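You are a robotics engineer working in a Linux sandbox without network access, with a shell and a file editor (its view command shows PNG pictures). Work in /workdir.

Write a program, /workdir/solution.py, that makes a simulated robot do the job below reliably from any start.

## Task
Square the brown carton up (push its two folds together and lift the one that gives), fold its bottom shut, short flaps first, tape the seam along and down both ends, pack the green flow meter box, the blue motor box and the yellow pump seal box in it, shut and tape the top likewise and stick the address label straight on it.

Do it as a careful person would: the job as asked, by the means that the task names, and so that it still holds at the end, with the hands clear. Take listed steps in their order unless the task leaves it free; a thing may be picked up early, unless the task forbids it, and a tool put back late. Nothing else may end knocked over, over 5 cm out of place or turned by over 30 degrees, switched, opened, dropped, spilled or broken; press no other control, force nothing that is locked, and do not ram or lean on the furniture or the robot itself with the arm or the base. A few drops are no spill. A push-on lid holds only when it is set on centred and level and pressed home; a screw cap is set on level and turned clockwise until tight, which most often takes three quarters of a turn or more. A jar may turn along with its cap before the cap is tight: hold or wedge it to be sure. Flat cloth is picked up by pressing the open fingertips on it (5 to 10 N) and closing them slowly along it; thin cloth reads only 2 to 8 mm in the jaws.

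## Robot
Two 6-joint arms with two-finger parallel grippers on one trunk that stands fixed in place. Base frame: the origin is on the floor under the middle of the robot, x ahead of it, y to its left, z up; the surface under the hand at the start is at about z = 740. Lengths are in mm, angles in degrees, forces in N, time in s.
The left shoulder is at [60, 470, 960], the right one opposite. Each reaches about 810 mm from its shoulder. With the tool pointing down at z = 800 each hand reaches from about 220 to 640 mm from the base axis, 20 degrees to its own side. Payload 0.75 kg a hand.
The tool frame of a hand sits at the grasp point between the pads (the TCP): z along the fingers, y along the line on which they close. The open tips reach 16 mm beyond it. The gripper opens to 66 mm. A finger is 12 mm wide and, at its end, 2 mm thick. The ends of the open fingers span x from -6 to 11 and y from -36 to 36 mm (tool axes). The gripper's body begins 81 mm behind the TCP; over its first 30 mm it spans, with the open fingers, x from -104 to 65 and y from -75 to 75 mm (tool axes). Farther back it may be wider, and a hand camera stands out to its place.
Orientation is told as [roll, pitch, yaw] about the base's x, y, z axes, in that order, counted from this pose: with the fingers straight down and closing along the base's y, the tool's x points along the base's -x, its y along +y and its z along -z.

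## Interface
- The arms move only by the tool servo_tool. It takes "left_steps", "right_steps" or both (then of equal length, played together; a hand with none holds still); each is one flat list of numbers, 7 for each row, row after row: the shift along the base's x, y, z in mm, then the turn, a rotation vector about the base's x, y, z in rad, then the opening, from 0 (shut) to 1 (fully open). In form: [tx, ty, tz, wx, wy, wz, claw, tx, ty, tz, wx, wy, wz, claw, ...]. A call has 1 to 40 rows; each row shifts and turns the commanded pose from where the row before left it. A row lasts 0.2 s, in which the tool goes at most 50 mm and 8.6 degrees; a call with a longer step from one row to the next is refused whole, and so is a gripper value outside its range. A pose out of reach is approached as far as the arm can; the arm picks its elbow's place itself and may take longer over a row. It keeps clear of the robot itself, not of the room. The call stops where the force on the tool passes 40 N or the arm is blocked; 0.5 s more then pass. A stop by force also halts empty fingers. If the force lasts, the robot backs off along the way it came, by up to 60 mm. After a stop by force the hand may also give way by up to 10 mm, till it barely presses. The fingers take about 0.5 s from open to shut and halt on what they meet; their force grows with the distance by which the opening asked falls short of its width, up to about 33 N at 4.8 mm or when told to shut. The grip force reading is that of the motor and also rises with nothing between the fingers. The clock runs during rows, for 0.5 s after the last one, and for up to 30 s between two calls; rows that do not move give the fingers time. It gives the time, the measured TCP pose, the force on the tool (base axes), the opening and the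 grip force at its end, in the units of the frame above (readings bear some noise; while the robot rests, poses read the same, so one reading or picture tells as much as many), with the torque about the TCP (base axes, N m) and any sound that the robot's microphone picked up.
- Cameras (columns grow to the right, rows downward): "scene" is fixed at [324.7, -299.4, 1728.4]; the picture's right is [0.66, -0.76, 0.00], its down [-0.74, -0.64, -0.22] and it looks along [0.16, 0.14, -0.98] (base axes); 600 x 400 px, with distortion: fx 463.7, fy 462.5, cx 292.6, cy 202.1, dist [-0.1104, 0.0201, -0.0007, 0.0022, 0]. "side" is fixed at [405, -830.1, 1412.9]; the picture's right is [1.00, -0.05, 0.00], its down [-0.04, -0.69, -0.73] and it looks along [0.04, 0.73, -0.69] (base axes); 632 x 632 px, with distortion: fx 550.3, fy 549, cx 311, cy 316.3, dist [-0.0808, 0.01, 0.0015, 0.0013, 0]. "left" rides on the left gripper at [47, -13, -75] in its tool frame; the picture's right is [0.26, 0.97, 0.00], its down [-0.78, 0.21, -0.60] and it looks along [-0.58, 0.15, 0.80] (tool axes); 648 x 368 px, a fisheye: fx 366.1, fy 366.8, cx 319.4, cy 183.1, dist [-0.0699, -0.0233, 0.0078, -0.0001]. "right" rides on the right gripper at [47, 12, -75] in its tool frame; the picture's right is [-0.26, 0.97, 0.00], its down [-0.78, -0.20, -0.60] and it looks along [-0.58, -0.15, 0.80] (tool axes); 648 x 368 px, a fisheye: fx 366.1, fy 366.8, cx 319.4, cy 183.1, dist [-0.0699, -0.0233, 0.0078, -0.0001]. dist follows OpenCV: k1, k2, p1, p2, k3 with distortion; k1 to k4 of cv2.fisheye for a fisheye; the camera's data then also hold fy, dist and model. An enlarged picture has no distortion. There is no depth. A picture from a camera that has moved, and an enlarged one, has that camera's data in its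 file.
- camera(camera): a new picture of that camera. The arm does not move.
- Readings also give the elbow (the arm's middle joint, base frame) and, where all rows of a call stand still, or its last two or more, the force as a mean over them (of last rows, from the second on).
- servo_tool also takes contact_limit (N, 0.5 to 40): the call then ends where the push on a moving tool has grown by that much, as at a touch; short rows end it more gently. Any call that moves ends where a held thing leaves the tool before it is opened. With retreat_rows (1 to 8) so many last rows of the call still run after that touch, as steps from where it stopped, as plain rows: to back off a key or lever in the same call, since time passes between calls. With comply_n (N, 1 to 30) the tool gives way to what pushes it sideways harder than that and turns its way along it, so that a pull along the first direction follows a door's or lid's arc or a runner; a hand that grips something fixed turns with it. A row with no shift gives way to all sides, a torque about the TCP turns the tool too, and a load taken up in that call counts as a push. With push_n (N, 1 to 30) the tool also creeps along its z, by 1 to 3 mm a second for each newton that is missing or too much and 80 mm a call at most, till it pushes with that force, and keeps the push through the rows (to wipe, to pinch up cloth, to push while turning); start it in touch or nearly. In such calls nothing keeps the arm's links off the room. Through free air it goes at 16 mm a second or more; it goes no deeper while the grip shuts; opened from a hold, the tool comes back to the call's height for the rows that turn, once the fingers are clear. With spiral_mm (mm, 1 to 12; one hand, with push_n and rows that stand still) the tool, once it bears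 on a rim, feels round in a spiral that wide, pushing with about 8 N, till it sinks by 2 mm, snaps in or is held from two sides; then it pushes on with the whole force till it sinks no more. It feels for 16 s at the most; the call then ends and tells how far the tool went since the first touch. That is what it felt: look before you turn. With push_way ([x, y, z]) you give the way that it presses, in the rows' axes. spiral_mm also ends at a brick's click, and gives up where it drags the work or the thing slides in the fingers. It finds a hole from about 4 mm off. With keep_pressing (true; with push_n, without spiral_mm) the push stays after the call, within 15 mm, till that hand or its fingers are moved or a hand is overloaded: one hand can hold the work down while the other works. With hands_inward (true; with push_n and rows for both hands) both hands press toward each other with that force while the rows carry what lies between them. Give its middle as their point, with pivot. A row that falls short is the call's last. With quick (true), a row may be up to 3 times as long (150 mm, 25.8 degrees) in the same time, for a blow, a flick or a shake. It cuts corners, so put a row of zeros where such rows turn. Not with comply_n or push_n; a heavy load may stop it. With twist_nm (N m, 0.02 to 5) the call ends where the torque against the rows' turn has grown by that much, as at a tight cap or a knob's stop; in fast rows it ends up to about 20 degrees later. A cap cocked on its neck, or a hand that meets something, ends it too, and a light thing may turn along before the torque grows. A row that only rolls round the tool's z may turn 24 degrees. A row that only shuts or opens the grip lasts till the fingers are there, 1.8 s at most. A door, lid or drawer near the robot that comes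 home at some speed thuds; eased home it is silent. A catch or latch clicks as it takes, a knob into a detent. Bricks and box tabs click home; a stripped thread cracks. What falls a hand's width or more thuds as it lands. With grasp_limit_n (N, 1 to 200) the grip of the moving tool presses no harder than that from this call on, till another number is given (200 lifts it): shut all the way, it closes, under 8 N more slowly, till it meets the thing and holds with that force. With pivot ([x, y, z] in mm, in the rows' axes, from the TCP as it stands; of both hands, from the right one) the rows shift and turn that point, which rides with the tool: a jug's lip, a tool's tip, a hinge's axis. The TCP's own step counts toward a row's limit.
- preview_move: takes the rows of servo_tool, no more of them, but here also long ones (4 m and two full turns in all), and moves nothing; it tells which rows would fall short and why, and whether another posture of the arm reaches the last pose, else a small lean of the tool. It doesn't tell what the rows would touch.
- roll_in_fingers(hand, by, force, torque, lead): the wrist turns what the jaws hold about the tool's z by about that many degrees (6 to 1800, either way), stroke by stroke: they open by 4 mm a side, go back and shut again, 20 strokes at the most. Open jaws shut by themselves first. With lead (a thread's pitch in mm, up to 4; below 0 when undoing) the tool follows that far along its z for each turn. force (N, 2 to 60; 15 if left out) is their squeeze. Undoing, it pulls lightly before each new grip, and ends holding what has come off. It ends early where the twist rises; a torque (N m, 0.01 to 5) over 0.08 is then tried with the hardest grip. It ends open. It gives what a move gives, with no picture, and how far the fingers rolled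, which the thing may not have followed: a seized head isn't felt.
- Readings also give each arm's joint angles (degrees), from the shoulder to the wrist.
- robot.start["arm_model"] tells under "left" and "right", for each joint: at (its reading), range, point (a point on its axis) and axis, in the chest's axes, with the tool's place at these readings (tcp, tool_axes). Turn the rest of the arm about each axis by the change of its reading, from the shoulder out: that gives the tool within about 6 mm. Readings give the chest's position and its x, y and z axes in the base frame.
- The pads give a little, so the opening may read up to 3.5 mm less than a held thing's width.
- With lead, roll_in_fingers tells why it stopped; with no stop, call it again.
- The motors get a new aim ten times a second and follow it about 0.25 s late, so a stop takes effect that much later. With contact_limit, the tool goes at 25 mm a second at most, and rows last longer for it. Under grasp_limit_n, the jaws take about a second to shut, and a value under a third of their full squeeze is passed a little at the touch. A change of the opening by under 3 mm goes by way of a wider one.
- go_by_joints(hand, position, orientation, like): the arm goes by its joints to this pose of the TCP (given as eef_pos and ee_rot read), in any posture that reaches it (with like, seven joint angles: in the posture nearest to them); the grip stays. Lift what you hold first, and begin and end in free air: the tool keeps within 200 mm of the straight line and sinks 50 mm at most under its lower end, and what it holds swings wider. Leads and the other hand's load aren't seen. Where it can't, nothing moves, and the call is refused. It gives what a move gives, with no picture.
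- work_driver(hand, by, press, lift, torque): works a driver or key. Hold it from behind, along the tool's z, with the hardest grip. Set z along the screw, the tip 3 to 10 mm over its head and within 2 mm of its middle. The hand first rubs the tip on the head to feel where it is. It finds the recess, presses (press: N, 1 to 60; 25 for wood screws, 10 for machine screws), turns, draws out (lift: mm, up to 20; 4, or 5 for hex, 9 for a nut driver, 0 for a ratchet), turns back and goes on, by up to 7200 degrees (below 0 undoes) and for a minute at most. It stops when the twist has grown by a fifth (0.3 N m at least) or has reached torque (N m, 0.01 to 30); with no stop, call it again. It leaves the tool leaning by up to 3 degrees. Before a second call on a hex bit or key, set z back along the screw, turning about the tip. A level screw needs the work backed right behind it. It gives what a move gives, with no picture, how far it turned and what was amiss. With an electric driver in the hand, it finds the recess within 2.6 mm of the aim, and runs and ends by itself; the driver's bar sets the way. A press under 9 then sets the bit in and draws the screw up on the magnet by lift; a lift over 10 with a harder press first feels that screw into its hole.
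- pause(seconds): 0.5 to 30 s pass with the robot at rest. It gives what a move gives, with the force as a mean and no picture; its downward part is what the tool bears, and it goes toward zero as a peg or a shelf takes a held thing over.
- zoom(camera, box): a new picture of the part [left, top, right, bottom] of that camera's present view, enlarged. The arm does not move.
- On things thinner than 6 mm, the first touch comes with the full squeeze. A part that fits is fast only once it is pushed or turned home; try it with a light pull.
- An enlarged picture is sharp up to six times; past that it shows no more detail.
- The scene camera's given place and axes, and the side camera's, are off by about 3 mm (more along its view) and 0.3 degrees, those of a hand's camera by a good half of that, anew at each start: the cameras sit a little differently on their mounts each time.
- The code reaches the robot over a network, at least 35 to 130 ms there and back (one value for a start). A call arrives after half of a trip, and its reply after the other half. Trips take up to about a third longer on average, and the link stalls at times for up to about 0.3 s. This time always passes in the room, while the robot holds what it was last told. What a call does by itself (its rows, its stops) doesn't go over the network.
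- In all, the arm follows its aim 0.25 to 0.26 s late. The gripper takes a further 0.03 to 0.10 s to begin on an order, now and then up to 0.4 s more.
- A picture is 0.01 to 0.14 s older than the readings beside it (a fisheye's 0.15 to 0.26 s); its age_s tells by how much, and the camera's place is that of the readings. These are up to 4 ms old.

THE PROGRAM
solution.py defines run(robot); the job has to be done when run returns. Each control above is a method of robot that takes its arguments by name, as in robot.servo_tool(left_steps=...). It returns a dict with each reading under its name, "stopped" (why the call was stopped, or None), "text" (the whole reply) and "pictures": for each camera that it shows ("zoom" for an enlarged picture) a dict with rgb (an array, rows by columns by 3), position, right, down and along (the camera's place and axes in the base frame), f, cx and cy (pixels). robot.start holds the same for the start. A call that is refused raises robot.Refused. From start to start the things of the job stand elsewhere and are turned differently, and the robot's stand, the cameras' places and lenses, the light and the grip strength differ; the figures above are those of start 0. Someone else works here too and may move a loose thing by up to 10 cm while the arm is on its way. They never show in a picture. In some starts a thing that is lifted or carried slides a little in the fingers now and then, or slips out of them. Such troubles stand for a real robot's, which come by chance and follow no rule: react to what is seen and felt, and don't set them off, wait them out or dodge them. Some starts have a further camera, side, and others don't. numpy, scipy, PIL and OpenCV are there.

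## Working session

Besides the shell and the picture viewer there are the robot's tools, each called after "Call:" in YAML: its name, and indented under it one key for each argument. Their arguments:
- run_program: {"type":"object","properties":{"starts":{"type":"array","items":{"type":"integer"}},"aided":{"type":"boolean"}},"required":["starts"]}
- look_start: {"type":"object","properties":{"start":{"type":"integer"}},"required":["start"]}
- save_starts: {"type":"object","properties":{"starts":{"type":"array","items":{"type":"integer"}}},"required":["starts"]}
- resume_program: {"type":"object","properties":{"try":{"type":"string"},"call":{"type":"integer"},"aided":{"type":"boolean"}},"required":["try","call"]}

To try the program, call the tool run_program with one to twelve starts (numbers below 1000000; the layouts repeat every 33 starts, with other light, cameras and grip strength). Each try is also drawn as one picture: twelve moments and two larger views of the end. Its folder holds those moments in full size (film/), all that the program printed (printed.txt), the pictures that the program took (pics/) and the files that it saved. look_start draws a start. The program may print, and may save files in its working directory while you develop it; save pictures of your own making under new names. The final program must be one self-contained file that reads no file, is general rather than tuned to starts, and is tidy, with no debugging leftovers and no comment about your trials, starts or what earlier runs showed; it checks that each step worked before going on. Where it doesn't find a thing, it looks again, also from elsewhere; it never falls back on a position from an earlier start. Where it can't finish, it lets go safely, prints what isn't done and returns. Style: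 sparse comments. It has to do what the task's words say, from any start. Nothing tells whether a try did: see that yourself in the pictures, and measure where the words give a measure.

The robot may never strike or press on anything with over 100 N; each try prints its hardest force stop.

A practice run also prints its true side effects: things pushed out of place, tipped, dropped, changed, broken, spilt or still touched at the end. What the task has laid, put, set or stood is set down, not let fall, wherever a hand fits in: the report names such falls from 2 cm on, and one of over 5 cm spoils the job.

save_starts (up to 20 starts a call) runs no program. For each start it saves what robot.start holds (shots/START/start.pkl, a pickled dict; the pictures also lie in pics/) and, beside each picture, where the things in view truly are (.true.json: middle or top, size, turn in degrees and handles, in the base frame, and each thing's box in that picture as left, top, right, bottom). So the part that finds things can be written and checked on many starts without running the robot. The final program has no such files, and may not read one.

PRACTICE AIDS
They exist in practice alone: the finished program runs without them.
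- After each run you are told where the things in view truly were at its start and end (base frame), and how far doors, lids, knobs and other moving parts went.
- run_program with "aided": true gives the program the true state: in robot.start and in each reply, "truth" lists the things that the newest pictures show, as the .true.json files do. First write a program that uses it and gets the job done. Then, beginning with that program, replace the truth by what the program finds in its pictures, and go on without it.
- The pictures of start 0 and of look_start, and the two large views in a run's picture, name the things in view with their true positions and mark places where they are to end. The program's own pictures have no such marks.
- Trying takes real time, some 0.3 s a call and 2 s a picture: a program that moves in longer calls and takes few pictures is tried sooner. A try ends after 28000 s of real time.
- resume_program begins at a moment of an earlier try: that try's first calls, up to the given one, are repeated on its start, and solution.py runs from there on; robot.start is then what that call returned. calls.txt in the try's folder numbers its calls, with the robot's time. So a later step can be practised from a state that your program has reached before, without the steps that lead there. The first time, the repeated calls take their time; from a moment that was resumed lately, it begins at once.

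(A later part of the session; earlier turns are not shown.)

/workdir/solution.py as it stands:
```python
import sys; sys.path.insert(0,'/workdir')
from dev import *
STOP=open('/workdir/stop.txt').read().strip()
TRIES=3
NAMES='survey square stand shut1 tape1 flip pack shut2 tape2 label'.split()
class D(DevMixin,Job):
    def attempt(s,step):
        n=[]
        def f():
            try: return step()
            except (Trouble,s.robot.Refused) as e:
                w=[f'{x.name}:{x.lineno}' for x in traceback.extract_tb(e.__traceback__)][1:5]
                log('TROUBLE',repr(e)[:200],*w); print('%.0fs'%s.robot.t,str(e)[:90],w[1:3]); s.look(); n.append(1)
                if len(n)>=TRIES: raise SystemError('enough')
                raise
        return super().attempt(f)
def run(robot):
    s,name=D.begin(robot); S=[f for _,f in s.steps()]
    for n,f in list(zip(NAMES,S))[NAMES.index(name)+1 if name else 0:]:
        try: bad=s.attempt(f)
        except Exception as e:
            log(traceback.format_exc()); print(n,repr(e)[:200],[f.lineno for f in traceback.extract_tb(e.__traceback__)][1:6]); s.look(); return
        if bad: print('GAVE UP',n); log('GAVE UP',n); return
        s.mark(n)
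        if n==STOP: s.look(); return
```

Call:
run_program:
  starts: [231,232,233,235,238,240,242,245,248,251,252,255]
  aided: true

```text
start 231: the program ran to its end; ended at 989 s after 636 calls; force stops 0; side effects: none; picture: runs/094_start231/film.png
truly, at the start (base frame, mm): green flow meter box middle [384.0, -13.0, 759.0], turned 19.0 degrees; brown carton inside top [402.0, -216.0, 823.0], turned -72.0 degrees; blue motor box middle [574.0, -26.0, 760.0], turned -4.0 degrees; yellow pump seal box middle [324.0, 103.0, 754.0], turned 104.0 degrees; address label middle [533.0, 118.0, 815.0], turned -97.0 degrees; brown carton left bottom flap middle [353.0, -205.0, 748.0], turned to 0.0 degrees (shut 90.0, open 0.0); brown carton front bottom flap middle [357.0, -230.0, 742.0], turned to 0.0 degrees (shut 90.0, open 0.0); brown carton left wall middle [437.0, -179.0, 748.0], turned to 2.0 degrees (shut 90.0, open 0.0); brown carton back bottom flap middle [406.0, -383.0, 751.0], turned to 0.0 degrees (shut 90.0, open 0.0); brown carton back wall middle [493.0, -355.0, 751.0], turned to 178.0 degrees (shut 90.0, open 0.0); brown carton right bottom flap middle [417.0, -405.0, 745.0], turned to -0.0 degrees (shut 90.0, open 0.0); brown carton left top flap middle [520.0, -152.0, 748.0], turned to 0.0 degrees (shut 90.0, open 0.0); brown carton front top flap middle [531.0, -175.0, 742.0], turned to 0.0 degrees (shut 90.0, open 0.0); brown carton right wall middle [500.0, -379.0, 745.0], turned to 2.0 degrees (shut 90.0, open 0.0); brown carton back top flap middle [580.0, -327.0, 751.0], turned to 0.0 degrees (shut 90.0, open 0.0); brown carton right top flap middle [584.0, -352.0, 745.0], turned to -0.0 degrees (shut 90.0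, open 0.0)
truly, at the end (base frame, mm): brown carton middle [441.0, -73.0, 792.0], turned -32.0 degrees; address label middle [414.0, -118.0, 845.0], turned -123.0 degrees; red tape gun middle [481.0, -619.0, 769.0], turned 37.0 degrees; torn diaphragm middle [370.0, 860.0, 748.0], turned -90.0 degrees
truly, parts that move: brown carton left bottom flap turns from 90 (shut) to 0 (open) degrees: 0 at the start, 0 to 141.2 on the way, 89.7 at the end; brown carton front bottom flap turns from 90 (shut) to 0 (open) degrees: 0 at the start, -2 to 90.3 on the way, 90 at the end; brown carton left wall turns from 90 (shut) to 0 (open) degrees: 2 at the start, 2 to 135 on the way, 90.7 at the end; brown carton back bottom flap turns from 90 (shut) to 0 (open) degrees: 0 at the start, -2.7 to 90.3 on the way, 90 at the end; brown carton back wall turns from 90 (shut) to 0 (open) degrees: 178 at the start, 45 to 178 on the way, 89.3 at the end; brown carton right bottom flap turns from 90 (shut) to 0 (open) degrees: -0 at the start, -0 to 140.7 on the way, 89.8 at the end; brown carton left top flap turns from 90 (shut) to 0 (open) degrees: 0 at the start, 0 to 128.9 on the way, 90 at the end; brown carton front top flap turns from 90 (shut) to 0 (open) degrees: 0 at the start, -57.9 to 90.3 on the way, 90.3 at the end

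start 232: the program ran to its end; ended at 1031 s after 667 calls; force stops 0; side effects: none; picture: runs/094_start232/film.png
truly, at the start (base frame, mm): brown carton middle [402.0, -171.0, 742.0], turned -79.0 degrees; green flow meter box middle [396.0, 104.0, 759.0], turned 21.0 degrees; brown carton inside top [358.0, -180.0, 823.0], turned -79.0 degrees; blue motor box middle [530.0, -28.0, 760.0], turned 134.0 degrees; yellow pump seal box middle [386.0, 12.0, 754.0], turned -7.0 degrees; address label middle [553.0, 104.0, 815.0], turned -104.0 degrees; brown carton back wall middle [432.0, -328.0, 751.0], turned to 178.0 degrees (shut 90.0, open 0.0); brown carton back bottom flap middle [343.0, -346.0, 751.0], turned to 0.0 degrees (shut 90.0, open 0.0); brown carton right wall middle [437.0, -353.0, 745.0], turned to 2.0 degrees (shut 90.0, open 0.0); brown carton right bottom flap middle [351.0, -370.0, 745.0], turned to -0.0 degrees (shut 90.0, open 0.0); brown carton back top flap middle [522.0, -311.0, 751.0], turned to 0.0 degrees (shut 90.0, open 0.0); brown carton right top flap middle [523.0, -336.0, 745.0], turned to -0.0 degrees (shut 90.0, open 0.0); brown carton front bottom flap middle [312.0, -189.0, 742.0], turned to 0.0 degrees (shut 90.0, open 0.0); brown carton left wall middle [397.0, -147.0, 748.0], turned to 2.0 degrees (shut 90.0, open 0.0); brown carton left bottom flap middle [311.0, -163.0, 748.0], turned to 0.0 degrees (shut 90.0, open 0.0); brown carton front top flap middle [491.0, -154.0, 742.0], turned to 0.0 degrees (shut 90.0, open 0.0)
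truly, at the end (base frame, mm): brown carton middle [428.0, -55.0, 792.0], turned -32.0 degrees; address label middle [403.0, -101.0, 845.0], turned -122.0 degrees; red tape gun middle [421.0, -591.0, 769.0], turned 11.0 degrees; torn diaphragm middle [370.0, 860.0, 748.0], turned -90.0 degrees
truly, parts that move: brown carton back wall turns from 90 (shut) to 0 (open) degrees: 178 at the start, 45 to 178 on the way, 90 at the end; brown carton back bottom flap turns from 90 (shut) to 0 (open) degrees: 0 at the start, -3.6 to 90.3 on the way, 90 at the end; brown carton right wall turns from 90 (shut) to 0 (open) degrees: 2 at the start, 2 to 135 on the way, 90 at the end; brown carton right bottom flap turns from 90 (shut) to 0 (open) degrees: -0 at the start, -0 to 140.3 on the way, 89.7 at the end; brown carton back top flap turns from 90 (shut) to 0 (open) degrees: 0 at the start, -54.6 to 90.3 on the way, 90.1 at the end; brown carton right top flap turns from 90 (shut) to 0 (open) degrees: -0 at the start, -0 to 128.9 on the way, 90 at the end; brown carton front bottom flap turns from 90 (shut) to 0 (open) degrees: 0 at the start, -1.5 to 90.3 on the way, 90 at the end; brown carton left wall turns from 90 (shut) to 0 (open) degrees: 2 at the start, 2 to 135 on the way, 90 at the end

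start 233: the program ran to its end; ended at 1005 s after 629 calls; force stops 0; side effects: none; picture: runs/094_start233/film.png
truly, at the start (base frame, mm): brown carton middle [437.0, -244.0, 742.0], turned -11.0 degrees; green flow meter box middle [439.0, 201.0, 759.0], turned -140.0 degrees; brown carton inside top [429.0, -287.0, 823.0], turned -11.0 degrees; blue motor box middle [463.0, -39.0, 760.0], turned 143.0 degrees; yellow pump seal box middle [316.0, -53.0, 754.0], turned -109.0 degrees; address label middle [568.0, 113.0, 815.0], turned -72.0 degrees; brown carton left wall middle [413.0, -239.0, 748.0], turned to 2.0 degrees (shut 90.0, open 0.0); brown carton left bottom flap middle [396.0, -324.0, 748.0], turned to 0.0 degrees (shut 90.0, open 0.0); brown carton front bottom flap middle [419.0, -333.0, 742.0], turned to 0.0 degrees (shut 90.0, open 0.0); brown carton left top flap middle [430.0, -153.0, 748.0], turned to 0.0 degrees (shut 90.0, open 0.0); brown carton front top flap middle [455.0, -154.0, 742.0], turned to 0.0 degrees (shut 90.0, open 0.0); brown carton back wall middle [594.0, -275.0, 751.0], turned to 178.0 degrees (shut 90.0, open 0.0); brown carton back bottom flap middle [576.0, -364.0, 751.0], turned to 0.0 degrees (shut 90.0, open 0.0); brown carton back top flap middle [612.0, -185.0, 751.0], turned to 0.0 degrees (shut 90.0, open 0.0); label feeder middle [599.0, 123.0, 777.0], turned -72.0 degrees; brown carton right top flap middle [636.0, -194.0, 745.0], turned to -0.0 degrees (shut 90.0, open 0.0)
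truly, at the end (base frame, mm): brown carton middle [432.0, -60.0, 792.0], turned -32.0 degrees; address label middle [407.0, -101.0, 845.0], turned -122.0 degrees; red tape gun middle [443.0, -568.0, 769.0], turned 19.0 degrees
truly, parts that move: brown carton left wall turns from 90 (shut) to 0 (open) degrees: 2 at the start, 2 to 135 on the way, 89.6 at the end; brown carton left bottom flap turns from 90 (shut) to 0 (open) degrees: 0 at the start, 0 to 141.5 on the way, 89.7 at the end; brown carton front bottom flap turns from 90 (shut) to 0 (open) degrees: 0 at the start, 0 to 90.3 on the way, 90 at the end; brown carton left top flap turns from 90 (shut) to 0 (open) degrees: 0 at the start, 0 to 128.9 on the way, 90 at the end; brown carton front top flap turns from 90 (shut) to 0 (open) degrees: 0 at the start, -60.3 to 90.3 on the way, 90.2 at the end; brown carton back wall turns from 90 (shut) to 0 (open) degrees: 178 at the start, 45 to 178 on the way, 90.4 at the end; brown carton back bottom flap turns from 90 (shut) to 0 (open) degrees: 0 at the start, -3.8 to 90.3 on the way, 90 at the end; brown carton back top flap turns from 90 (shut) to 0 (open) degrees: 0 at the start, -55.7 to 90.3 on the way, 90.1 at the end

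start 235: the program ran to its end; ended at 1016 s after 638 calls; force stops 0; side effects: none; picture: runs/094_start235/film.png
truly, at the start (base frame, mm): brown carton middle [456.0, -287.0, 742.0], turned -15.0 degrees; green flow meter box middle [508.0, 71.0, 759.0], turned 48.0 degrees; brown carton inside top [444.0, -330.0, 823.0], turned -15.0 degrees; blue motor box middle [325.0, -64.0, 760.0], turned -100.0 degrees; yellow pump seal box middle [478.0, -76.0, 754.0], turned 104.0 degrees; address label middle [617.0, -58.0, 815.0], turned -86.0 degrees; brown carton left wall middle [431.0, -281.0, 748.0], turned to 2.0 degrees (shut 90.0, open 0.0); brown carton left top flap middle [454.0, -196.0, 748.0], turned to 0.0 degrees (shut 90.0, open 0.0); brown carton left bottom flap middle [409.0, -365.0, 748.0], turned to 0.0 degrees (shut 90.0, open 0.0); brown carton front top flap middle [479.0, -199.0, 742.0], turned to 0.0 degrees (shut 90.0, open 0.0); brown carton front bottom flap middle [433.0, -375.0, 742.0], turned to 0.0 degrees (shut 90.0, open 0.0); label feeder middle [650.0, -56.0, 777.0], turned -86.0 degrees; brown carton back wall middle [610.0, -328.0, 751.0], turned to 178.0 degrees (shut 90.0, open 0.0); brown carton back bottom flap middle [587.0, -416.0, 751.0], turned to 0.0 degrees (shut 90.0, open 0.0); brown carton back top flap middle [633.0, -239.0, 751.0], turned to 0.0 degrees (shut 90.0, open 0.0); brown carton right top flap middle [657.0, -249.0, 745.0], turned to -0.0 degrees (shut 90.0, open 0.0)
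truly, at the end (base frame, mm): brown carton middle [425.0, -79.0, 792.0], turned -33.0 degrees; address label middle [402.0, -122.0, 845.0], turned -124.0 degrees; red tape gun middle [505.0, -638.0, 769.0], turned 5.0 degrees
truly, parts that move: brown carton left wall turns from 90 (shut) to 0 (open) degrees: 2 at the start, 2 to 135 on the way, 90.2 at the end; brown carton left top flap turns from 90 (shut) to 0 (open) degrees: 0 at the start, 0 to 128.9 on the way, 90 at the end; brown carton left bottom flap turns from 90 (shut) to 0 (open) degrees: 0 at the start, 0 to 140 on the way, 89.7 at the end; brown carton front top flap turns from 90 (shut) to 0 (open) degrees: 0 at the start, -62.2 to 90.3 on the way, 90.3 at the end; brown carton front bottom flap turns from 90 (shut) to 0 (open) degrees: 0 at the start, 0 to 90.3 on the way, 90 at the end; brown carton back wall turns from 90 (shut) to 0 (open) degrees: 178 at the start, 45 to 178 on the way, 89.8 at the end; brown carton back bottom flap turns from 90 (shut) to 0 (open) degrees: 0 at the start, -3.8 to 90.3 on the way, 90 at the end; brown carton back top flap turns from 90 (shut) to 0 (open) degrees: 0 at the start, -52.1 to 90.3 on the way, 90.2 at the end

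start 238: the program ran to its end; ended at 992 s after 630 calls; force stops 0; side effects: none; picture: runs/094_start238/film.png
truly, at the start (base frame, mm): brown carton middle [436.0, -91.0, 742.0], turned -94.0 degrees; green flow meter box middle [415.0, 381.0, 759.0], turned -19.0 degrees; brown carton inside top [391.0, -88.0, 823.0], turned -94.0 degrees; blue motor box middle [327.0, 108.0, 760.0], turned 116.0 degrees; yellow pump seal box middle [454.0, 123.0, 754.0], turned 158.0 degrees; address label middle [560.0, 267.0, 815.0], turned -70.0 degrees; brown carton left bottom flap middle [351.0, -59.0, 748.0], turned to 0.0 degrees (shut 90.0, open 0.0); brown carton front bottom flap middle [345.0, -84.0, 742.0], turned to 0.0 degrees (shut 90.0, open 0.0); brown carton left wall middle [438.0, -66.0, 748.0], turned to 2.0 degrees (shut 90.0, open 0.0); brown carton back bottom flap middle [333.0, -243.0, 751.0], turned to 0.0 degrees (shut 90.0, open 0.0); brown carton back wall middle [424.0, -250.0, 751.0], turned to 178.0 degrees (shut 90.0, open 0.0); brown carton left top flap middle [525.0, -73.0, 748.0], turned to 0.0 degrees (shut 90.0, open 0.0); brown carton front top flap middle [527.0, -98.0, 742.0], turned to 0.0 degrees (shut 90.0, open 0.0); label feeder middle [591.0, 279.0, 777.0], turned -70.0 degrees; brown carton back top flap middle [515.0, -257.0, 751.0], turned to 0.0 degrees (shut 90.0, open 0.0); red tape gun middle [464.0, -438.0, 769.0], turned -5.0 degrees
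truly, at the end (base frame, mm): brown carton middle [440.0, -57.0, 792.0], turned -32.0 degrees; address label middle [419.0, -98.0, 845.0], turned -121.0 degrees; red tape gun middle [471.0, -442.0, 769.0], turned -9.0 degrees
truly, parts that move: brown carton left bottom flap turns from 90 (shut) to 0 (open) degrees: 0 at the start, 0 to 141.1 on the way, 89.7 at the end; brown carton front bottom flap turns from 90 (shut) to 0 (open) degrees: 0 at the start, -0.6 to 90.3 on the way, 90 at the end; brown carton left wall turns from 90 (shut) to 0 (open) degrees: 2 at the start, 2 to 135 on the way, 90 at the end; brown carton back bottom flap turns from 90 (shut) to 0 (open) degrees: 0 at the start, -2.9 to 90.3 on the way, 90 at the end; brown carton back wall turns from 90 (shut) to 0 (open) degrees: 178 at the start, 45 to 178 on the way, 90 at the end; brown carton left top flap turns from 90 (shut) to 0 (open) degrees: 0 at the start, 0 to 128.8 on the way, 90 at the end; brown carton front top flap turns from 90 (shut) to 0 (open) degrees: 0 at the start, -60.1 to 90.3 on the way, 90.3 at the end; brown carton back top flap turns from 90 (shut) to 0 (open) degrees: 0 at the start, -53.9 to 90.3 on the way, 90.1 at the end

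start 240: the program ran to its end; ended at 1024 s after 648 calls; force stops 0; side effects: none; picture: runs/094_start240/film.png
truly, at the start (base frame, mm): brown carton middle [480.0, -195.0, 742.0], turned -57.0 degrees; green flow meter box middle [349.0, 56.0, 759.0], turned -45.0 degrees; brown carton inside top [443.0, -219.0, 823.0], turned -57.0 degrees; blue motor box middle [308.0, -64.0, 760.0], turned 152.0 degrees; yellow pump seal box middle [331.0, 191.0, 754.0], turned 12.0 degrees; address label middle [537.0, 99.0, 815.0], turned -66.0 degrees; label feeder middle [567.0, 113.0, 777.0], turned -66.0 degrees; brown carton left bottom flap middle [393.0, -222.0, 748.0], turned to 0.0 degrees (shut 90.0, open 0.0); brown carton front bottom flap middle [404.0, -245.0, 742.0], turned to 0.0 degrees (shut 90.0, open 0.0); brown carton left wall middle [466.0, -174.0, 748.0], turned to 2.0 degrees (shut 90.0, open 0.0); brown carton left top flap middle [540.0, -126.0, 748.0], turned to 0.0 degrees (shut 90.0, open 0.0); brown carton back bottom flap middle [491.0, -379.0, 751.0], turned to 0.0 degrees (shut 90.0, open 0.0); brown carton front top flap middle [557.0, -145.0, 742.0], turned to 0.0 degrees (shut 90.0, open 0.0); brown carton back wall middle [567.0, -329.0, 751.0], turned to 178.0 degrees (shut 90.0, open 0.0); brown carton right bottom flap middle [508.0, -398.0, 745.0], turned to -0.0 degrees (shut 90.0, open 0.0); brown carton right wall middle [581.0, -350.0, 745.0], turned to 2.0 degrees (shut 90.0, open 0.0)
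truly, at the end (base frame, mm): brown carton middle [422.0, -60.0, 792.0], turned -30.0 degrees; address label middle [400.0, -106.0, 845.0], turned -121.0 degrees; red tape gun middle [504.0, -637.0, 769.0], turned -14.0 degrees; torn diaphragm middle [370.0, 860.0, 748.0], turned -90.0 degrees
truly, parts that move: brown carton left bottom flap turns from 90 (shut) to 0 (open) degrees: 0 at the start, 0 to 141.1 on the way, 89.7 at the end; brown carton front bottom flap turns from 90 (shut) to 0 (open) degrees: 0 at the start, 0 to 90.3 on the way, 90 at the end; brown carton left wall turns from 90 (shut) to 0 (open) degrees: 2 at the start, 2 to 135 on the way, 89.8 at the end; brown carton left top flap turns from 90 (shut) to 0 (open) degrees: 0 at the start, 0 to 129 on the way, 89.9 at the end; brown carton back bottom flap turns from 90 (shut) to 0 (open) degrees: 0 at the start, -2.9 to 90.3 on the way, 90 at the end; brown carton front top flap turns from 90 (shut) to 0 (open) degrees: 0 at the start, -59.1 to 90.3 on the way, 90.2 at the end; brown carton back wall turns from 90 (shut) to 0 (open) degrees: 178 at the start, 45 to 178 on the way, 90.2 at the end; brown carton right bottom flap turns from 90 (shut) to 0 (open) degrees: -0 at the start, -0 to 140.3 on the way, 89.7 at the end
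513s the right hand has no free way to [ 411. -112.  994.] ['pack:1248', 'carry:1182']

start 242: the program ran to its end; ended at 905 s after 599 calls; force stops 0; side effects: none; picture: runs/094_start242/film.png
truly, at the start (base frame, mm): brown carton middle [390.0, -139.0, 742.0], turned -92.0 degrees; green flow meter box middle [351.0, 129.0, 759.0], turned -3.0 degrees; brown carton inside top [346.0, -138.0, 823.0], turned -92.0 degrees; blue motor box middle [428.0, 18.0, 760.0], turned 27.0 degrees; yellow pump seal box middle [437.0, 229.0, 754.0], turned 64.0 degrees; address label middle [561.0, 178.0, 815.0], turned -115.0 degrees; brown carton left bottom flap middle [304.0, -112.0, 748.0], turned to 0.0 degrees (shut 90.0, open 0.0); brown carton front bottom flap middle [299.0, -137.0, 742.0], turned to 0.0 degrees (shut 90.0, open 0.0); brown carton left wall middle [391.0, -114.0, 748.0], turned to 2.0 degrees (shut 90.0, open 0.0); brown carton back bottom flap middle [295.0, -296.0, 751.0], turned to 0.0 degrees (shut 90.0, open 0.0); brown carton left top flap middle [478.0, -116.0, 748.0], turned to 0.0 degrees (shut 90.0, open 0.0); brown carton back wall middle [386.0, -299.0, 751.0], turned to 178.0 degrees (shut 90.0, open 0.0); brown carton front top flap middle [482.0, -142.0, 742.0], turned to 0.0 degrees (shut 90.0, open 0.0); brown carton back top flap middle [477.0, -301.0, 751.0], turned to 0.0 degrees (shut 90.0, open 0.0); label feeder middle [591.0, 165.0, 777.0], turned -115.0 degrees
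truly, at the end (base frame, mm): brown carton middle [441.0, -66.0, 792.0], turned -32.0 degrees; address label middle [417.0, -110.0, 845.0], turned -122.0 degrees; red tape gun middle [472.0, -555.0, 769.0], turned -6.0 degrees
truly, parts that move: brown carton left bottom flap turns from 90 (shut) to 0 (open) degrees: 0 at the start, 0 to 140.8 on the way, 89.7 at the end; brown carton front bottom flap turns from 90 (shut) to 0 (open) degrees: 0 at the start, -0.5 to 90.3 on the way, 90 at the end; brown carton left wall turns from 90 (shut) to 0 (open) degrees: 2 at the start, 2 to 135 on the way, 90.4 at the end; brown carton back bottom flap turns from 90 (shut) to 0 (open) degrees: 0 at the start, -2.5 to 90.3 on the way, 90 at the end; brown carton left top flap turns from 90 (shut) to 0 (open) degrees: 0 at the start, 0 to 128.9 on the way, 90 at the end; brown carton back wall turns from 90 (shut) to 0 (open) degrees: 178 at the start, 45 to 178 on the way, 89.6 at the end; brown carton front top flap turns from 90 (shut) to 0 (open) degrees: 0 at the start, -57.4 to 90.3 on the way, 90.3 at the end; brown carton back top flap turns from 90 (shut) to 0 (open) degrees: 0 at the start, -56.1 to 90.3 on the way, 90.1 at the end

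start 245: the program ran to its end; ended at 1031 s after 656 calls; force stops 0; side effects: none; picture: runs/094_start245/film.png
truly, at the start (base frame, mm): green flow meter box middle [513.0, 12.0, 759.0], turned -108.0 degrees; brown carton inside top [369.0, -233.0, 823.0], turned -103.0 degrees; blue motor box middle [300.0, 191.0, 760.0], turned 94.0 degrees; yellow pump seal box middle [389.0, -31.0, 754.0], turned -178.0 degrees; address label middle [603.0, -30.0, 815.0], turned -94.0 degrees; brown carton back top flap middle [464.0, -420.0, 751.0], turned to 0.0 degrees (shut 90.0, open 0.0); brown carton back wall middle [375.0, -399.0, 751.0], turned to 178.0 degrees (shut 90.0, open 0.0); brown carton front top flap middle [501.0, -264.0, 742.0], turned to 0.0 degrees (shut 90.0, open 0.0); brown carton back bottom flap middle [286.0, -378.0, 751.0], turned to 0.0 degrees (shut 90.0, open 0.0); brown carton left top flap middle [503.0, -239.0, 748.0], turned to 0.0 degrees (shut 90.0, open 0.0); brown carton left wall middle [418.0, -219.0, 748.0], turned to 2.0 degrees (shut 90.0, open 0.0); torn diaphragm middle [370.0, 810.0, 748.0], turned -90.0 degrees; red tape gun middle [485.0, -567.0, 769.0], turned -8.0 degrees; brown carton front bottom flap middle [323.0, -222.0, 742.0], turned to 0.0 degrees (shut 90.0, open 0.0); brown carton left bottom flap middle [333.0, -199.0, 748.0], turned to 0.0 degrees (shut 90.0, open 0.0); orange scrap tray middle [520.0, 880.0, 755.0], turned -90.0 degrees
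truly, at the end (base frame, mm): brown carton middle [423.0, -59.0, 792.0], turned -29.0 degrees; address label middle [405.0, -102.0, 845.0], turned -121.0 degrees; red tape gun middle [495.0, -568.0, 769.0], turned -10.0 degrees
truly, parts that move: brown carton back top flap turns from 90 (shut) to 0 (open) degrees: 0 at the start, -53.2 to 90.3 on the way, 90.2 at the end; brown carton back wall turns from 90 (shut) to 0 (open) degrees: 178 at the start, 45 to 178 on the way, 91 at the end; brown carton front top flap turns from 90 (shut) to 0 (open) degrees: 0 at the start, -61.8 to 90.3 on the way, 90.3 at the end; brown carton back bottom flap turns from 90 (shut) to 0 (open) degrees: 0 at the start, -3 to 90.3 on the way, 90 at the end; brown carton left top flap turns from 90 (shut) to 0 (open) degrees: 0 at the start, 0 to 128.9 on the way, 90 at the end; brown carton left wall turns from 90 (shut) to 0 (open) degrees: 2 at the start, 2 to 135 on the way, 89 at the end; brown carton front bottom flap turns from 90 (shut) to 0 (open) degrees: 0 at the start, 0 to 90.3 on the way, 90 at the end; brown carton left bottom flap turns from 90 (shut) to 0 (open) degrees: 0 at the start, 0 to 141 on the way, 89.7 at the end

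start 248: the program ran to its end; ended at 666 s after 402 calls; force stops 0; side effects: none; picture: runs/094_start248/film.png
truly, at the start (base frame, mm): green flow meter box middle [545.0, 35.0, 759.0], turned -25.0 degrees; brown carton inside top [547.0, -197.0, 823.0], turned -138.0 degrees; blue motor box middle [398.0, 41.0, 760.0], turned -32.0 degrees; yellow pump seal box middle [352.0, 162.0, 754.0], turned 123.0 degrees; address label middle [493.0, 206.0, 815.0], turned -124.0 degrees; label feeder middle [521.0, 187.0, 777.0], turned -124.0 degrees; brown carton back bottom flap middle [397.0, -270.0, 751.0], turned to 0.0 degrees (shut 90.0, open 0.0); brown carton right bottom flap middle [381.0, -290.0, 745.0], turned to -0.0 degrees (shut 90.0, open 0.0); brown carton back wall middle [459.0, -338.0, 751.0], turned to 178.0 degrees (shut 90.0, open 0.0); brown carton front bottom flap middle [515.0, -163.0, 742.0], turned to 0.0 degrees (shut 90.0, open 0.0); brown carton back top flap middle [520.0, -405.0, 751.0], turned to 0.0 degrees (shut 90.0, open 0.0); brown carton left bottom flap middle [536.0, -148.0, 748.0], turned to 0.0 degrees (shut 90.0, open 0.0); brown carton left wall middle [595.0, -213.0, 748.0], turned to 2.0 degrees (shut 90.0, open 0.0); brown carton front top flap middle [638.0, -297.0, 742.0], turned to 0.0 degrees (shut 90.0, open 0.0); brown carton left top flap middle [654.0, -278.0, 748.0], turned to 0.0 degrees (shut 90.0, open 0.0); red tape gun middle [497.0, -589.0, 769.0], turned -3.0 degrees
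truly, at the end (base frame, mm): brown carton middle [442.0, -65.0, 871.0], turned 147.0 degrees; green flow meter box middle [584.0, 314.0, 759.0], turned -124.0 degrees; brown carton inside top [397.0, -133.0, 916.0], turned 147.0 degrees; blue motor box middle [472.0, 58.0, 760.0], turned 72.0 degrees; yellow pump seal box middle [352.0, 162.0, 754.0], turned 123.0 degrees; address label middle [493.0, 206.0, 815.0], turned -124.0 degrees; red tape gun middle [497.0, -589.0, 769.0], turned -3.0 degrees; brown carton back wall middle [349.0, -200.0, 871.0], turned to 91.4 degrees (shut 90.0, open 0.0); brown carton back bottom flap middle [366.0, -174.0, 948.0], turned to 50.6 degrees (shut 90.0, open 0.0)
truly, parts that move: brown carton back bottom flap turns from 90 (shut) to 0 (open) degrees: 0 at the start, -2.8 to 90.3 on the way, 50.6 at the end; brown carton right bottom flap turns from 90 (shut) to 0 (open) degrees: -0 at the start, -0 to 140.4 on the way, 88.2 at the end; brown carton back wall turns from 90 (shut) to 0 (open) degrees: 178 at the start, 45 to 178 on the way, 91.4 at the end; brown carton front bottom flap turns from 90 (shut) to 0 (open) degrees: 0 at the start, -0.2 to 90.3 on the way, 51 at the end; brown carton back top flap turns from 90 (shut) to 0 (open) degrees: 0 at the start, -0.1 to 2.7 on the way, 1.1 at the end; brown carton left bottom flap turns from 90 (shut) to 0 (open) degrees: 0 at the start, 0 to 140.7 on the way, 88.2 at the end; brown carton left wall turns from 90 (shut) to 0 (open) degrees: 2 at the start, 2 to 135 on the way, 88.6 at the end; brown carton front top flap turns from 90 (shut) to 0 (open) degrees: 0 at the start, -1.5 to 0.9 on the way, 0 at the end
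450s cannot find the tape gun ['take_gun:1887', 'find_gun:1831']
505s cannot find the tape gun ['take_gun:1887', 'find_gun:1831']
557s cannot find the tape gun ['take_gun:1887', 'find_gun:1831']
609s cannot find the tape gun ['take_gun:1887', 'find_gun:1831']
664s cannot find the tape gun ['take_gun:1887', 'find_gun:1831']
GAVE UP tape1

start 251: the program ran to its end; ended at 886 s after 576 calls; force stops 0; side effects: none; picture: runs/094_start251/film.png
truly, at the start (base frame, mm): brown carton middle [442.0, -60.0, 742.0], turned -100.0 degrees; green flow meter box middle [382.0, 138.0, 759.0], turned 157.0 degrees; brown carton inside top [398.0, -53.0, 823.0], turned -100.0 degrees; blue motor box middle [358.0, 354.0, 760.0], turned -173.0 degrees; yellow pump seal box middle [541.0, 172.0, 754.0], turned 107.0 degrees; address label middle [666.0, 225.0, 815.0], turned -96.0 degrees; brown carton back bottom flap middle [324.0, -202.0, 751.0], turned to 0.0 degrees (shut 90.0, open 0.0); brown carton front bottom flap middle [352.0, -44.0, 742.0], turned to 0.0 degrees (shut 90.0, open 0.0); brown carton left bottom flap middle [360.0, -20.0, 748.0], turned to 0.0 degrees (shut 90.0, open 0.0); brown carton right bottom flap middle [323.0, -227.0, 745.0], turned to -0.0 degrees (shut 90.0, open 0.0); brown carton back wall middle [413.0, -218.0, 751.0], turned to 178.0 degrees (shut 90.0, open 0.0); brown carton left wall middle [446.0, -36.0, 748.0], turned to 2.0 degrees (shut 90.0, open 0.0); brown carton right wall middle [409.0, -243.0, 745.0], turned to 2.0 degrees (shut 90.0, open 0.0); brown carton back top flap middle [503.0, -234.0, 751.0], turned to 0.0 degrees (shut 90.0, open 0.0); brown carton left top flap middle [532.0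, -51.0, 748.0], turned to 0.0 degrees (shut 90.0, open 0.0); brown carton front top flap middle [532.0, -77.0, 742.0], turned to 0.0 degrees (shut 90.0, open 0.0)
truly, at the end (base frame, mm): brown carton middle [441.0, -54.0, 792.0], turned -33.0 degrees; address label middle [414.0, -99.0, 845.0], turned -122.0 degrees; red tape gun middle [546.0, -484.0, 769.0], turned 6.0 degrees
truly, parts that move: brown carton back bottom flap turns from 90 (shut) to 0 (open) degrees: 0 at the start, -2.5 to 90.3 on the way, 90 at the end; brown carton front bottom flap turns from 90 (shut) to 0 (open) degrees: 0 at the start, 0 to 90.3 on the way, 90 at the end; brown carton left bottom flap turns from 90 (shut) to 0 (open) degrees: 0 at the start, 0 to 141 on the way, 89.7 at the end; brown carton right bottom flap turns from 90 (shut) to 0 (open) degrees: -0 at the start, -0 to 140.2 on the way, 89.7 at the end; brown carton back wall turns from 90 (shut) to 0 (open) degrees: 178 at the start, 45 to 178 on the way, 89.7 at the end; brown carton left wall turns from 90 (shut) to 0 (open) degrees: 2 at the start, 2 to 135 on the way, 90.3 at the end; brown carton right wall turns from 90 (shut) to 0 (open) degrees: 2 at the start, 2 to 135 on the way, 90.3 at the end; brown carton back top flap turns from 90 (shut) to 0 (open) degrees: 0 at the start, -55.1 to 90.3 on the way, 90.1 at the end

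start 252: the program ran to its end; ended at 1078 s after 691 calls; force stops 0; side effects: none; picture: runs/094_start252/film.png
truly, at the start (base frame, mm): brown carton middle [430.0, -253.0, 742.0], turned -91.0 degrees; green flow meter box middle [434.0, 37.0, 759.0], turned 101.0 degrees; brown carton inside top [385.0, -252.0, 823.0], turned -91.0 degrees; blue motor box middle [407.0, -85.0, 760.0], turned -107.0 degrees; yellow pump seal box middle [347.0, 156.0, 754.0], turned 25.0 degrees; address label middle [518.0, 60.0, 815.0], turned -90.0 degrees; brown carton back top flap middle [519.0, -414.0, 751.0], turned to 0.0 degrees (shut 90.0, open 0.0); brown carton back wall middle [428.0, -412.0, 751.0], turned to 178.0 degrees (shut 90.0, open 0.0); brown carton front top flap middle [521.0, -254.0, 742.0], turned to 0.0 degrees (shut 90.0, open 0.0); brown carton left top flap middle [517.0, -228.0, 748.0], turned to 0.0 degrees (shut 90.0, open 0.0); brown carton left wall middle [430.0, -227.0, 748.0], turned to 2.0 degrees (shut 90.0, open 0.0); brown carton right top flap middle [515.0, -439.0, 745.0], turned to -0.0 degrees (shut 90.0, open 0.0); brown carton right wall middle [427.0, -438.0, 745.0], turned to 2.0 degrees (shut 90.0, open 0.0); brown carton back bottom flap middle [336.0, -411.0, 751.0], turned to 0.0 degrees (shut 90.0, open 0.0); brown carton left bottom flap middle [343.0, -226.0, 748.0], turned to 0.0 degrees (shut 90.0, open 0.0); brown carton front bottom flap middle [338.0, -251.0, 742.0], turned to 0.0 degrees (shut 90.0, open 0.0)
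truly, at the end (base frame, mm): brown carton middle [439.0, -54.0, 792.0], turned -31.0 degrees; address label middle [416.0, -100.0, 845.0], turned -123.0 degrees; red tape gun middle [466.0, -664.0, 769.0], turned 9.0 degrees; torn diaphragm middle [370.0, 810.0, 748.0], turned -90.0 degrees
truly, parts that move: brown carton back top flap turns from 90 (shut) to 0 (open) degrees: 0 at the start, -58 to 90.3 on the way, 90.2 at the end; brown carton back wall turns from 90 (shut) to 0 (open) degrees: 178 at the start, 45 to 178 on the way, 91 at the end; brown carton front top flap turns from 90 (shut) to 0 (open) degrees: 0 at the start, -60.5 to 90.3 on the way, 90.3 at the end; brown carton left top flap turns from 90 (shut) to 0 (open) degrees: 0 at the start, 0 to 120.3 on the way, 90 at the end; brown carton left wall turns from 90 (shut) to 0 (open) degrees: 2 at the start, 2 to 135 on the way, 89 at the end; brown carton right top flap turns from 90 (shut) to 0 (open) degrees: -0 at the start, -0 to 130.7 on the way, 90 at the end; brown carton right wall turns from 90 (shut) to 0 (open) degrees: 2 at the start, 2 to 135 on the way, 89 at the end; brown carton back bottom flap turns from 90 (shut) to 0 (open) degrees: 0 at the start, -2.7 to 90.3 on the way, 90 at the end

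start 255: the program ran to its end; ended at 890 s after 583 calls; force stops 0; side effects: none; picture: runs/094_start255/film.png
truly, at the start (base frame, mm): brown carton middle [380.0, -180.0, 742.0], turned -90.0 degrees; green flow meter box middle [257.0, 166.0, 759.0], turned -153.0 degrees; brown carton inside top [335.0, -180.0, 823.0], turned -90.0 degrees; blue motor box middle [294.0, 71.0, 760.0], turned -159.0 degrees; yellow pump seal box middle [395.0, -20.0, 754.0], turned -178.0 degrees; address label middle [468.0, 110.0, 815.0], turned -90.0 degrees; label feeder middle [501.0, 110.0, 777.0], turned -90.0 degrees; brown carton back wall middle [380.0, -340.0, 751.0], turned to 178.0 degrees (shut 90.0, open 0.0); brown carton back top flap middle [471.0, -340.0, 751.0], turned to 0.0 degrees (shut 90.0, open 0.0); brown carton left wall middle [380.0, -155.0, 748.0], turned to 2.0 degrees (shut 90.0, open 0.0); brown carton back bottom flap middle [289.0, -340.0, 751.0], turned to 0.0 degrees (shut 90.0, open 0.0); brown carton front top flap middle [471.0, -180.0, 742.0], turned to 0.0 degrees (shut 90.0, open 0.0); brown carton left top flap middle [467.0, -155.0, 748.0], turned to 0.0 degrees (shut 90.0, open 0.0); brown carton front bottom flap middle [289.0, -180.0, 742.0], turned to 0.0 degrees (shut 90.0, open 0.0); brown carton left bottom flap middle [293.0, -155.0, 748.0], turned to 0.0 degrees (shut 90.0, open 0.0); red tape gun middle [399.0, -616.0, 769.0], turned 10.0 degrees
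truly, at the end (base frame, mm): brown carton middle [443.0, -51.0, 792.0], turned -31.0 degrees; address label middle [426.0, -92.0, 845.0], turned -122.0 degrees; red tape gun middle [401.0, -615.0, 769.0], turned 8.0 degrees
truly, parts that move: brown carton back wall turns from 90 (shut) to 0 (open) degrees: 178 at the start, 45 to 178 on the way, 91 at the end; brown carton back top flap turns from 90 (shut) to 0 (open) degrees: 0 at the start, -52.2 to 90.3 on the way, 90.1 at the end; brown carton left wall turns from 90 (shut) to 0 (open) degrees: 2 at the start, 2 to 135 on the way, 89 at the end; brown carton back bottom flap turns from 90 (shut) to 0 (open) degrees: 0 at the start, -2.2 to 90.3 on the way, 90 at the end; brown carton front top flap turns from 90 (shut) to 0 (open) degrees: 0 at the start, -59.2 to 90.3 on the way, 90.3 at the end; brown carton left top flap turns from 90 (shut) to 0 (open) degrees: 0 at the start, 0 to 129 on the way, 90 at the end; brown carton front bottom flap turns from 90 (shut) to 0 (open) degrees: 0 at the start, -1.5 to 90.3 on the way, 90 at the end; brown carton left bottom flap turns from 90 (shut) to 0 (open) degrees: 0 at the start, 0 to 141.1 on the way, 89.7 at the end
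```

```bash
cd /workdir && cp main.py solution.py; grep -n "MARK shut1" -A22 runs/094_start248/log.txt | cut -c1-150; ls runs/094_start248/views | tail -70 | head -30 | tr '\n' ' '; grep -n "def find_gun" -B45 -A50 src/d_things.py
```

```text
168:MARK shut1 252 t 399
169-  fit finder 0.85 2253 399 -131 -33 1 53 90 53 80 0.6s | c 396 -132 871 y147 t90 bb=51
170-#257 407s search:896 R 277 -446 1092 e 0 -2 1 r1 w0 f2 | c 396 -132 871 y147 t90 bb=51 fb=51 lb=88 lw=89 rb=88 
171-#259 413s search:896 R 448 -347 1093 e 2 0 -4 r1 w0 f11 | c 396 -132 871 y147 t90 bb=51 fb=51 lb=88 lw=89 rb=88 
172-#261 418s search:896 R 524 -452 1081 e -1 -2 1 r1 w0 f18 | c 396 -132 871 y147 t90 bb=51 fb=51 lb=88 lw=89 rb=88 
173-#263 426s search:900 R 318 -590 1044 e 0 4 2 r1 w0 f9 | c 396 -132 871 y147 t90 bb=51 
174-#270 435s search:896 R 277 -446 1092 e -2 -3 1 r1 w0 f4 | c 396 -132 871 y147 t90 bb=51 fb=51 lb=88 lw=89 rb=88 
175-#272 440s search:896 R 448 -347 1093 e 1 2 -2 r1 w0 f11 | c 396 -132 871 y147 t90 bb=51 fb=51 lb=88 lw=89 rb=88 
176-#274 443s search:896 R 524 -452 1081 e -1 -3 1 r0 w0 f19 | c 396 -132 871 y147 t90 bb=51 fb=51 lb=88 lw=89 rb=88 
177-#276 450s search:900 R 318 -590 1044 e 1 2 -1 r0 w0 f9 | c 396 -132 871 y147 t90 bb=51 
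178-TROUBLE Trouble('cannot find the tape gun') tape:2065 take_gun:1887 find_gun:1831 search:906
179-  fit finder 0.85 2260 399 -131 -33 1 53 90 53 80 0.1s | c 396 -132 871 y147 t90 bb=51
180-#287 460s search:896 R 277 -446 1092 e -2 -3 2 r1 w0 f7 | c 396 -132 871 y147 t90 bb=51 fb=51 lb=88 lw=89 rb=88 
181-#289 466s search:896 R 448 -347 1093 e 2 0 -3 r1 w0 f11 | c 396 -132 871 y147 t90 bb=51 fb=51 lb=88 lw=89 rb=88 
182-#291 472s search:896 R 524 -452 1081 e -1 -2 2 r0 w0 f17 | c 396 -132 871 y147 t90 bb=51 fb=51 lb=88 lw=89 rb=88 
183-#293 480s search:900 R 318 -590 1044 e -0 2 0 r0 w0 f9 | c 396 -132 871 y147 t90 bb=51 
184-#300 490s search:896 R 277 -446 1092 e -2 -2 -0 r1 w0 f4 | c 396 -132 871 y147 t90 bb=51 fb=51 lb=88 lw=89 rb=88 
185-#302 494s search:896 R 448 -347 1093 e 2 0 -1 r1 w0 f7 | c 396 -132 871 y147 t90 bb=51 fb=51 lb=88 lw=89 rb=88 
186-#304 498s search:896 R 524 -452 1081 e -2 -3 2 r0 w0 f18 | c 396 -132 871 y147 t90 bb=51 fb=51 lb=88 lw=89 rb=88 
187-#306 505s search:900 R 318 -590 1044 e 1 2 -2 r0 w0 f8 | c 396 -132 871 y147 t90 bb=51 
188-TROUBLE Trouble('cannot find the tape gun') tape:2065 take_gun:1887 find_gun:1831 search:906
189-  fit finder 0.84 2238 399 -131 -33 1 53 89 53 80 0.1s | c 396 -132 871 y147 t90 bb=51
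190-#317 514s search:896 R 277 -446 1092 e -2 -1 1 r1 w0 f4 | c 396 -132 871 y147 t90 bb=51 fb=51 lb=88 lw=89 rb=88 
309_scene.pkl 310_side.pkl 311_scene.pkl 312_side.pkl 313_scene.pkl 314_side.pkl 315_scene.pkl 316_side.pkl 318_right.pkl 320_right.pkl 322_right.pkl 324_scene.pkl 325_side.pkl 326_scene.pkl 327_side.pkl 328_scene.pkl 329_side.pkl 331_right.pkl 333_right.pkl 335_right.pkl 337_scene.pkl 338_side.pkl 339_scene.pkl 340_side.pkl 341_scene.pkl 342_side.pkl 343_scene.pkl 344_side.pkl 345_scene.pkl 346_side.pkl 90-    return [views] + [[view] for view in sorted(views, key=lambda v: v.pose.w[2])] * (len(views) > 1)
91-
92-
93-def fit_box(views, colour, guesses, likely):
94-    """The box on whichever face fits best, and its fit."""
95-    a, b, c = BOXES[colour]
96-    fits = [(best_fit(views, lambda x: box_model(colour, size, x), guesses, (20, 20, 25)), size)
97-            for size in ((a, b, c), (a, c, b), (b, c, a))]
98-    found, size = max(fits, key=lambda f: f[0].share + 0.2 * (f[1] == tuple(likely)))
99-    return Block(level(*found.x[:2], TABLE + size[2] / 2, found.x[2]), size), found
100-
101-
102-def find_box(views, colour, near=None):
103-    """The box as a Block, or None."""
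104-    for some in each_and_all(views) * bool(near):
105-        found = fit(some, lambda x: box_model(colour, near.size, x), (*near.pose.p[:2], near.pose.yaw), (20, 20, 20))
106-        if found.share > 0.7 and found.length > 90:
107-            return Block(level(*found.x[:2], near.pose.p[2], found.x[2]), near.size)
108-    for some in each_and_all(views):
109-        for _, middle, _, yaw in [p for p in blobs(some, colour, TABLE + 25, 7) if 500 < p[0] < 14000][:2]:
110-            box, found = fit_box(some, colour, [(*middle, yaw + d) for d in range(0, 180, 30)], BOXES[colour])
111-            if found.share > 0.55 and found.length > 90:
112-                return box
113-    return None
114-
115-
116-def find_flat(views):
117-    """x, y, yaw and wall angle of the flat carton, or None."""
118-    for some in each_and_all(views):
119-        patches = [p for narrow in (3, 25) for p in blobs(some, "brown", TABLE + 8, 3, narrow)[:1] if p[0] > 25000]
120-        for _, middle, _, yaw in patches:
121-            yaws = [wrap(yaw + d + 70, 180) - 70 for d in (0, -15, 15, 90)]
122-            guesses = [(middle[0] - 80 * cos(a), middle[1] - 80 * sin(a), a, FLAT) for a in yaws]
123-            found = best_fit(views, lying_model, guesses, (40, 40, 20, 0.5), spans=(50, 40, 30, 20, 12, 7, 4))
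124-            if found.share > 0.55 and found.length > 450:
125-                return found.x
126-    return None
127-
128-
129-def brown_places(views, z, yaw):
130-    """Guesses of x, y and yaw from the large brown patches in each picture."""
131-    return [(*middle, yaw + d) for view in views for area, middle, _, _ in blobs([view], "brown", z, 3)[:1]
132-            for d in (0, -25, 25, -55, 55, 90) if area > 15000]
133-
134-
135:def find_gun(views, near=None):
136-    """The pose of the lying tape gun, or None. With near, only there."""
137-    for some in each_and_all(views):
138-        guesses = [(*near.p[:2], near.yaw)] if near else [
139-            (*(middle - (turn(Z, a) @ ROLL)[:2]), a) for area, middle, sides, _ in blobs(some, "red", TABLE + 56, 3)[:3]
140-            if area > 1500 and sides[0] < 100 for a in range(-180, 180, 15)]
141-        if guesses:
142-            found = best_fit(some, lambda x: gun_model(level(x[0], x[1], TABLE + 29, x[2])), guesses, (20, 20, 15))
143-            pose = level(found.x[0], found.x[1], TABLE + 29, found.x[2])
144-            handle = seen(some, "red", pose.world(grid(np.arange(-140, -35, 10), [HANDLE[1]], 14)))
145-            if found.share > 0.45 and found.length > 200 and np.nansum(handle) > 2.5:
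146-                return pose
147-    return None
148-
149-
150-def find_fallen_gun(views):
151-    """Where the gun lies and in which of its other ways, or None."""
152-    for some in each_and_all(views):
153-        fits = []
154-        for lie in FALLEN:
155-            handle = lie.pose(*HANDLE)
156-            for area, middle, sides, yaw in blobs(some, "red", TABLE + 35 + handle[2], 3)[:4]:
157-                if area > 1200 and sides[0] > 70:
158-                    guesses = [(*(middle - (turn(Z, a) @ handle)[:2]), a) for a in (yaw, yaw + 180)]
159-                    fits.append((best_fit(some, lambda x: gun_model(level(*x[:2], TABLE + 29, x[2]) @ lie.pose)[1:],
160-                                          guesses, (25, 25, 15), spans=(40, 24, 16, 10, 6, 4, 4)), lie))
161-        found, lie = max(fits, key=lambda f: f[0].share * f[0].length, default=(Fit(None, 0, 0), None))
162-        if found.share > 0.45 and found.length > 250:
163-            return level(*found.x[:2], TABLE + 29, found.x[2]), lie
164-    return None
165-
166-
167-def find_label(views):
168-    """The label on its feeder, with u pointing into the feeder, or None."""
169-    for some in each_and_all(views):
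170-        for _, middle, _, yaw in [p for p in blobs(some, "white", FEEDER_TOP, 9) if 4000 < p[0] < 10500][:3]:
171-            found = best_fit(some, label_model, [(*middle, FEEDER_TOP, yaw + d) for d in (0, 90)], (15, 15, 0.5, 15))
172-            if found.share > 0.6 and found.length > 200:
173-                return level(*found.x[:3], wrap(found.x[3], 180))
174-    return None
```

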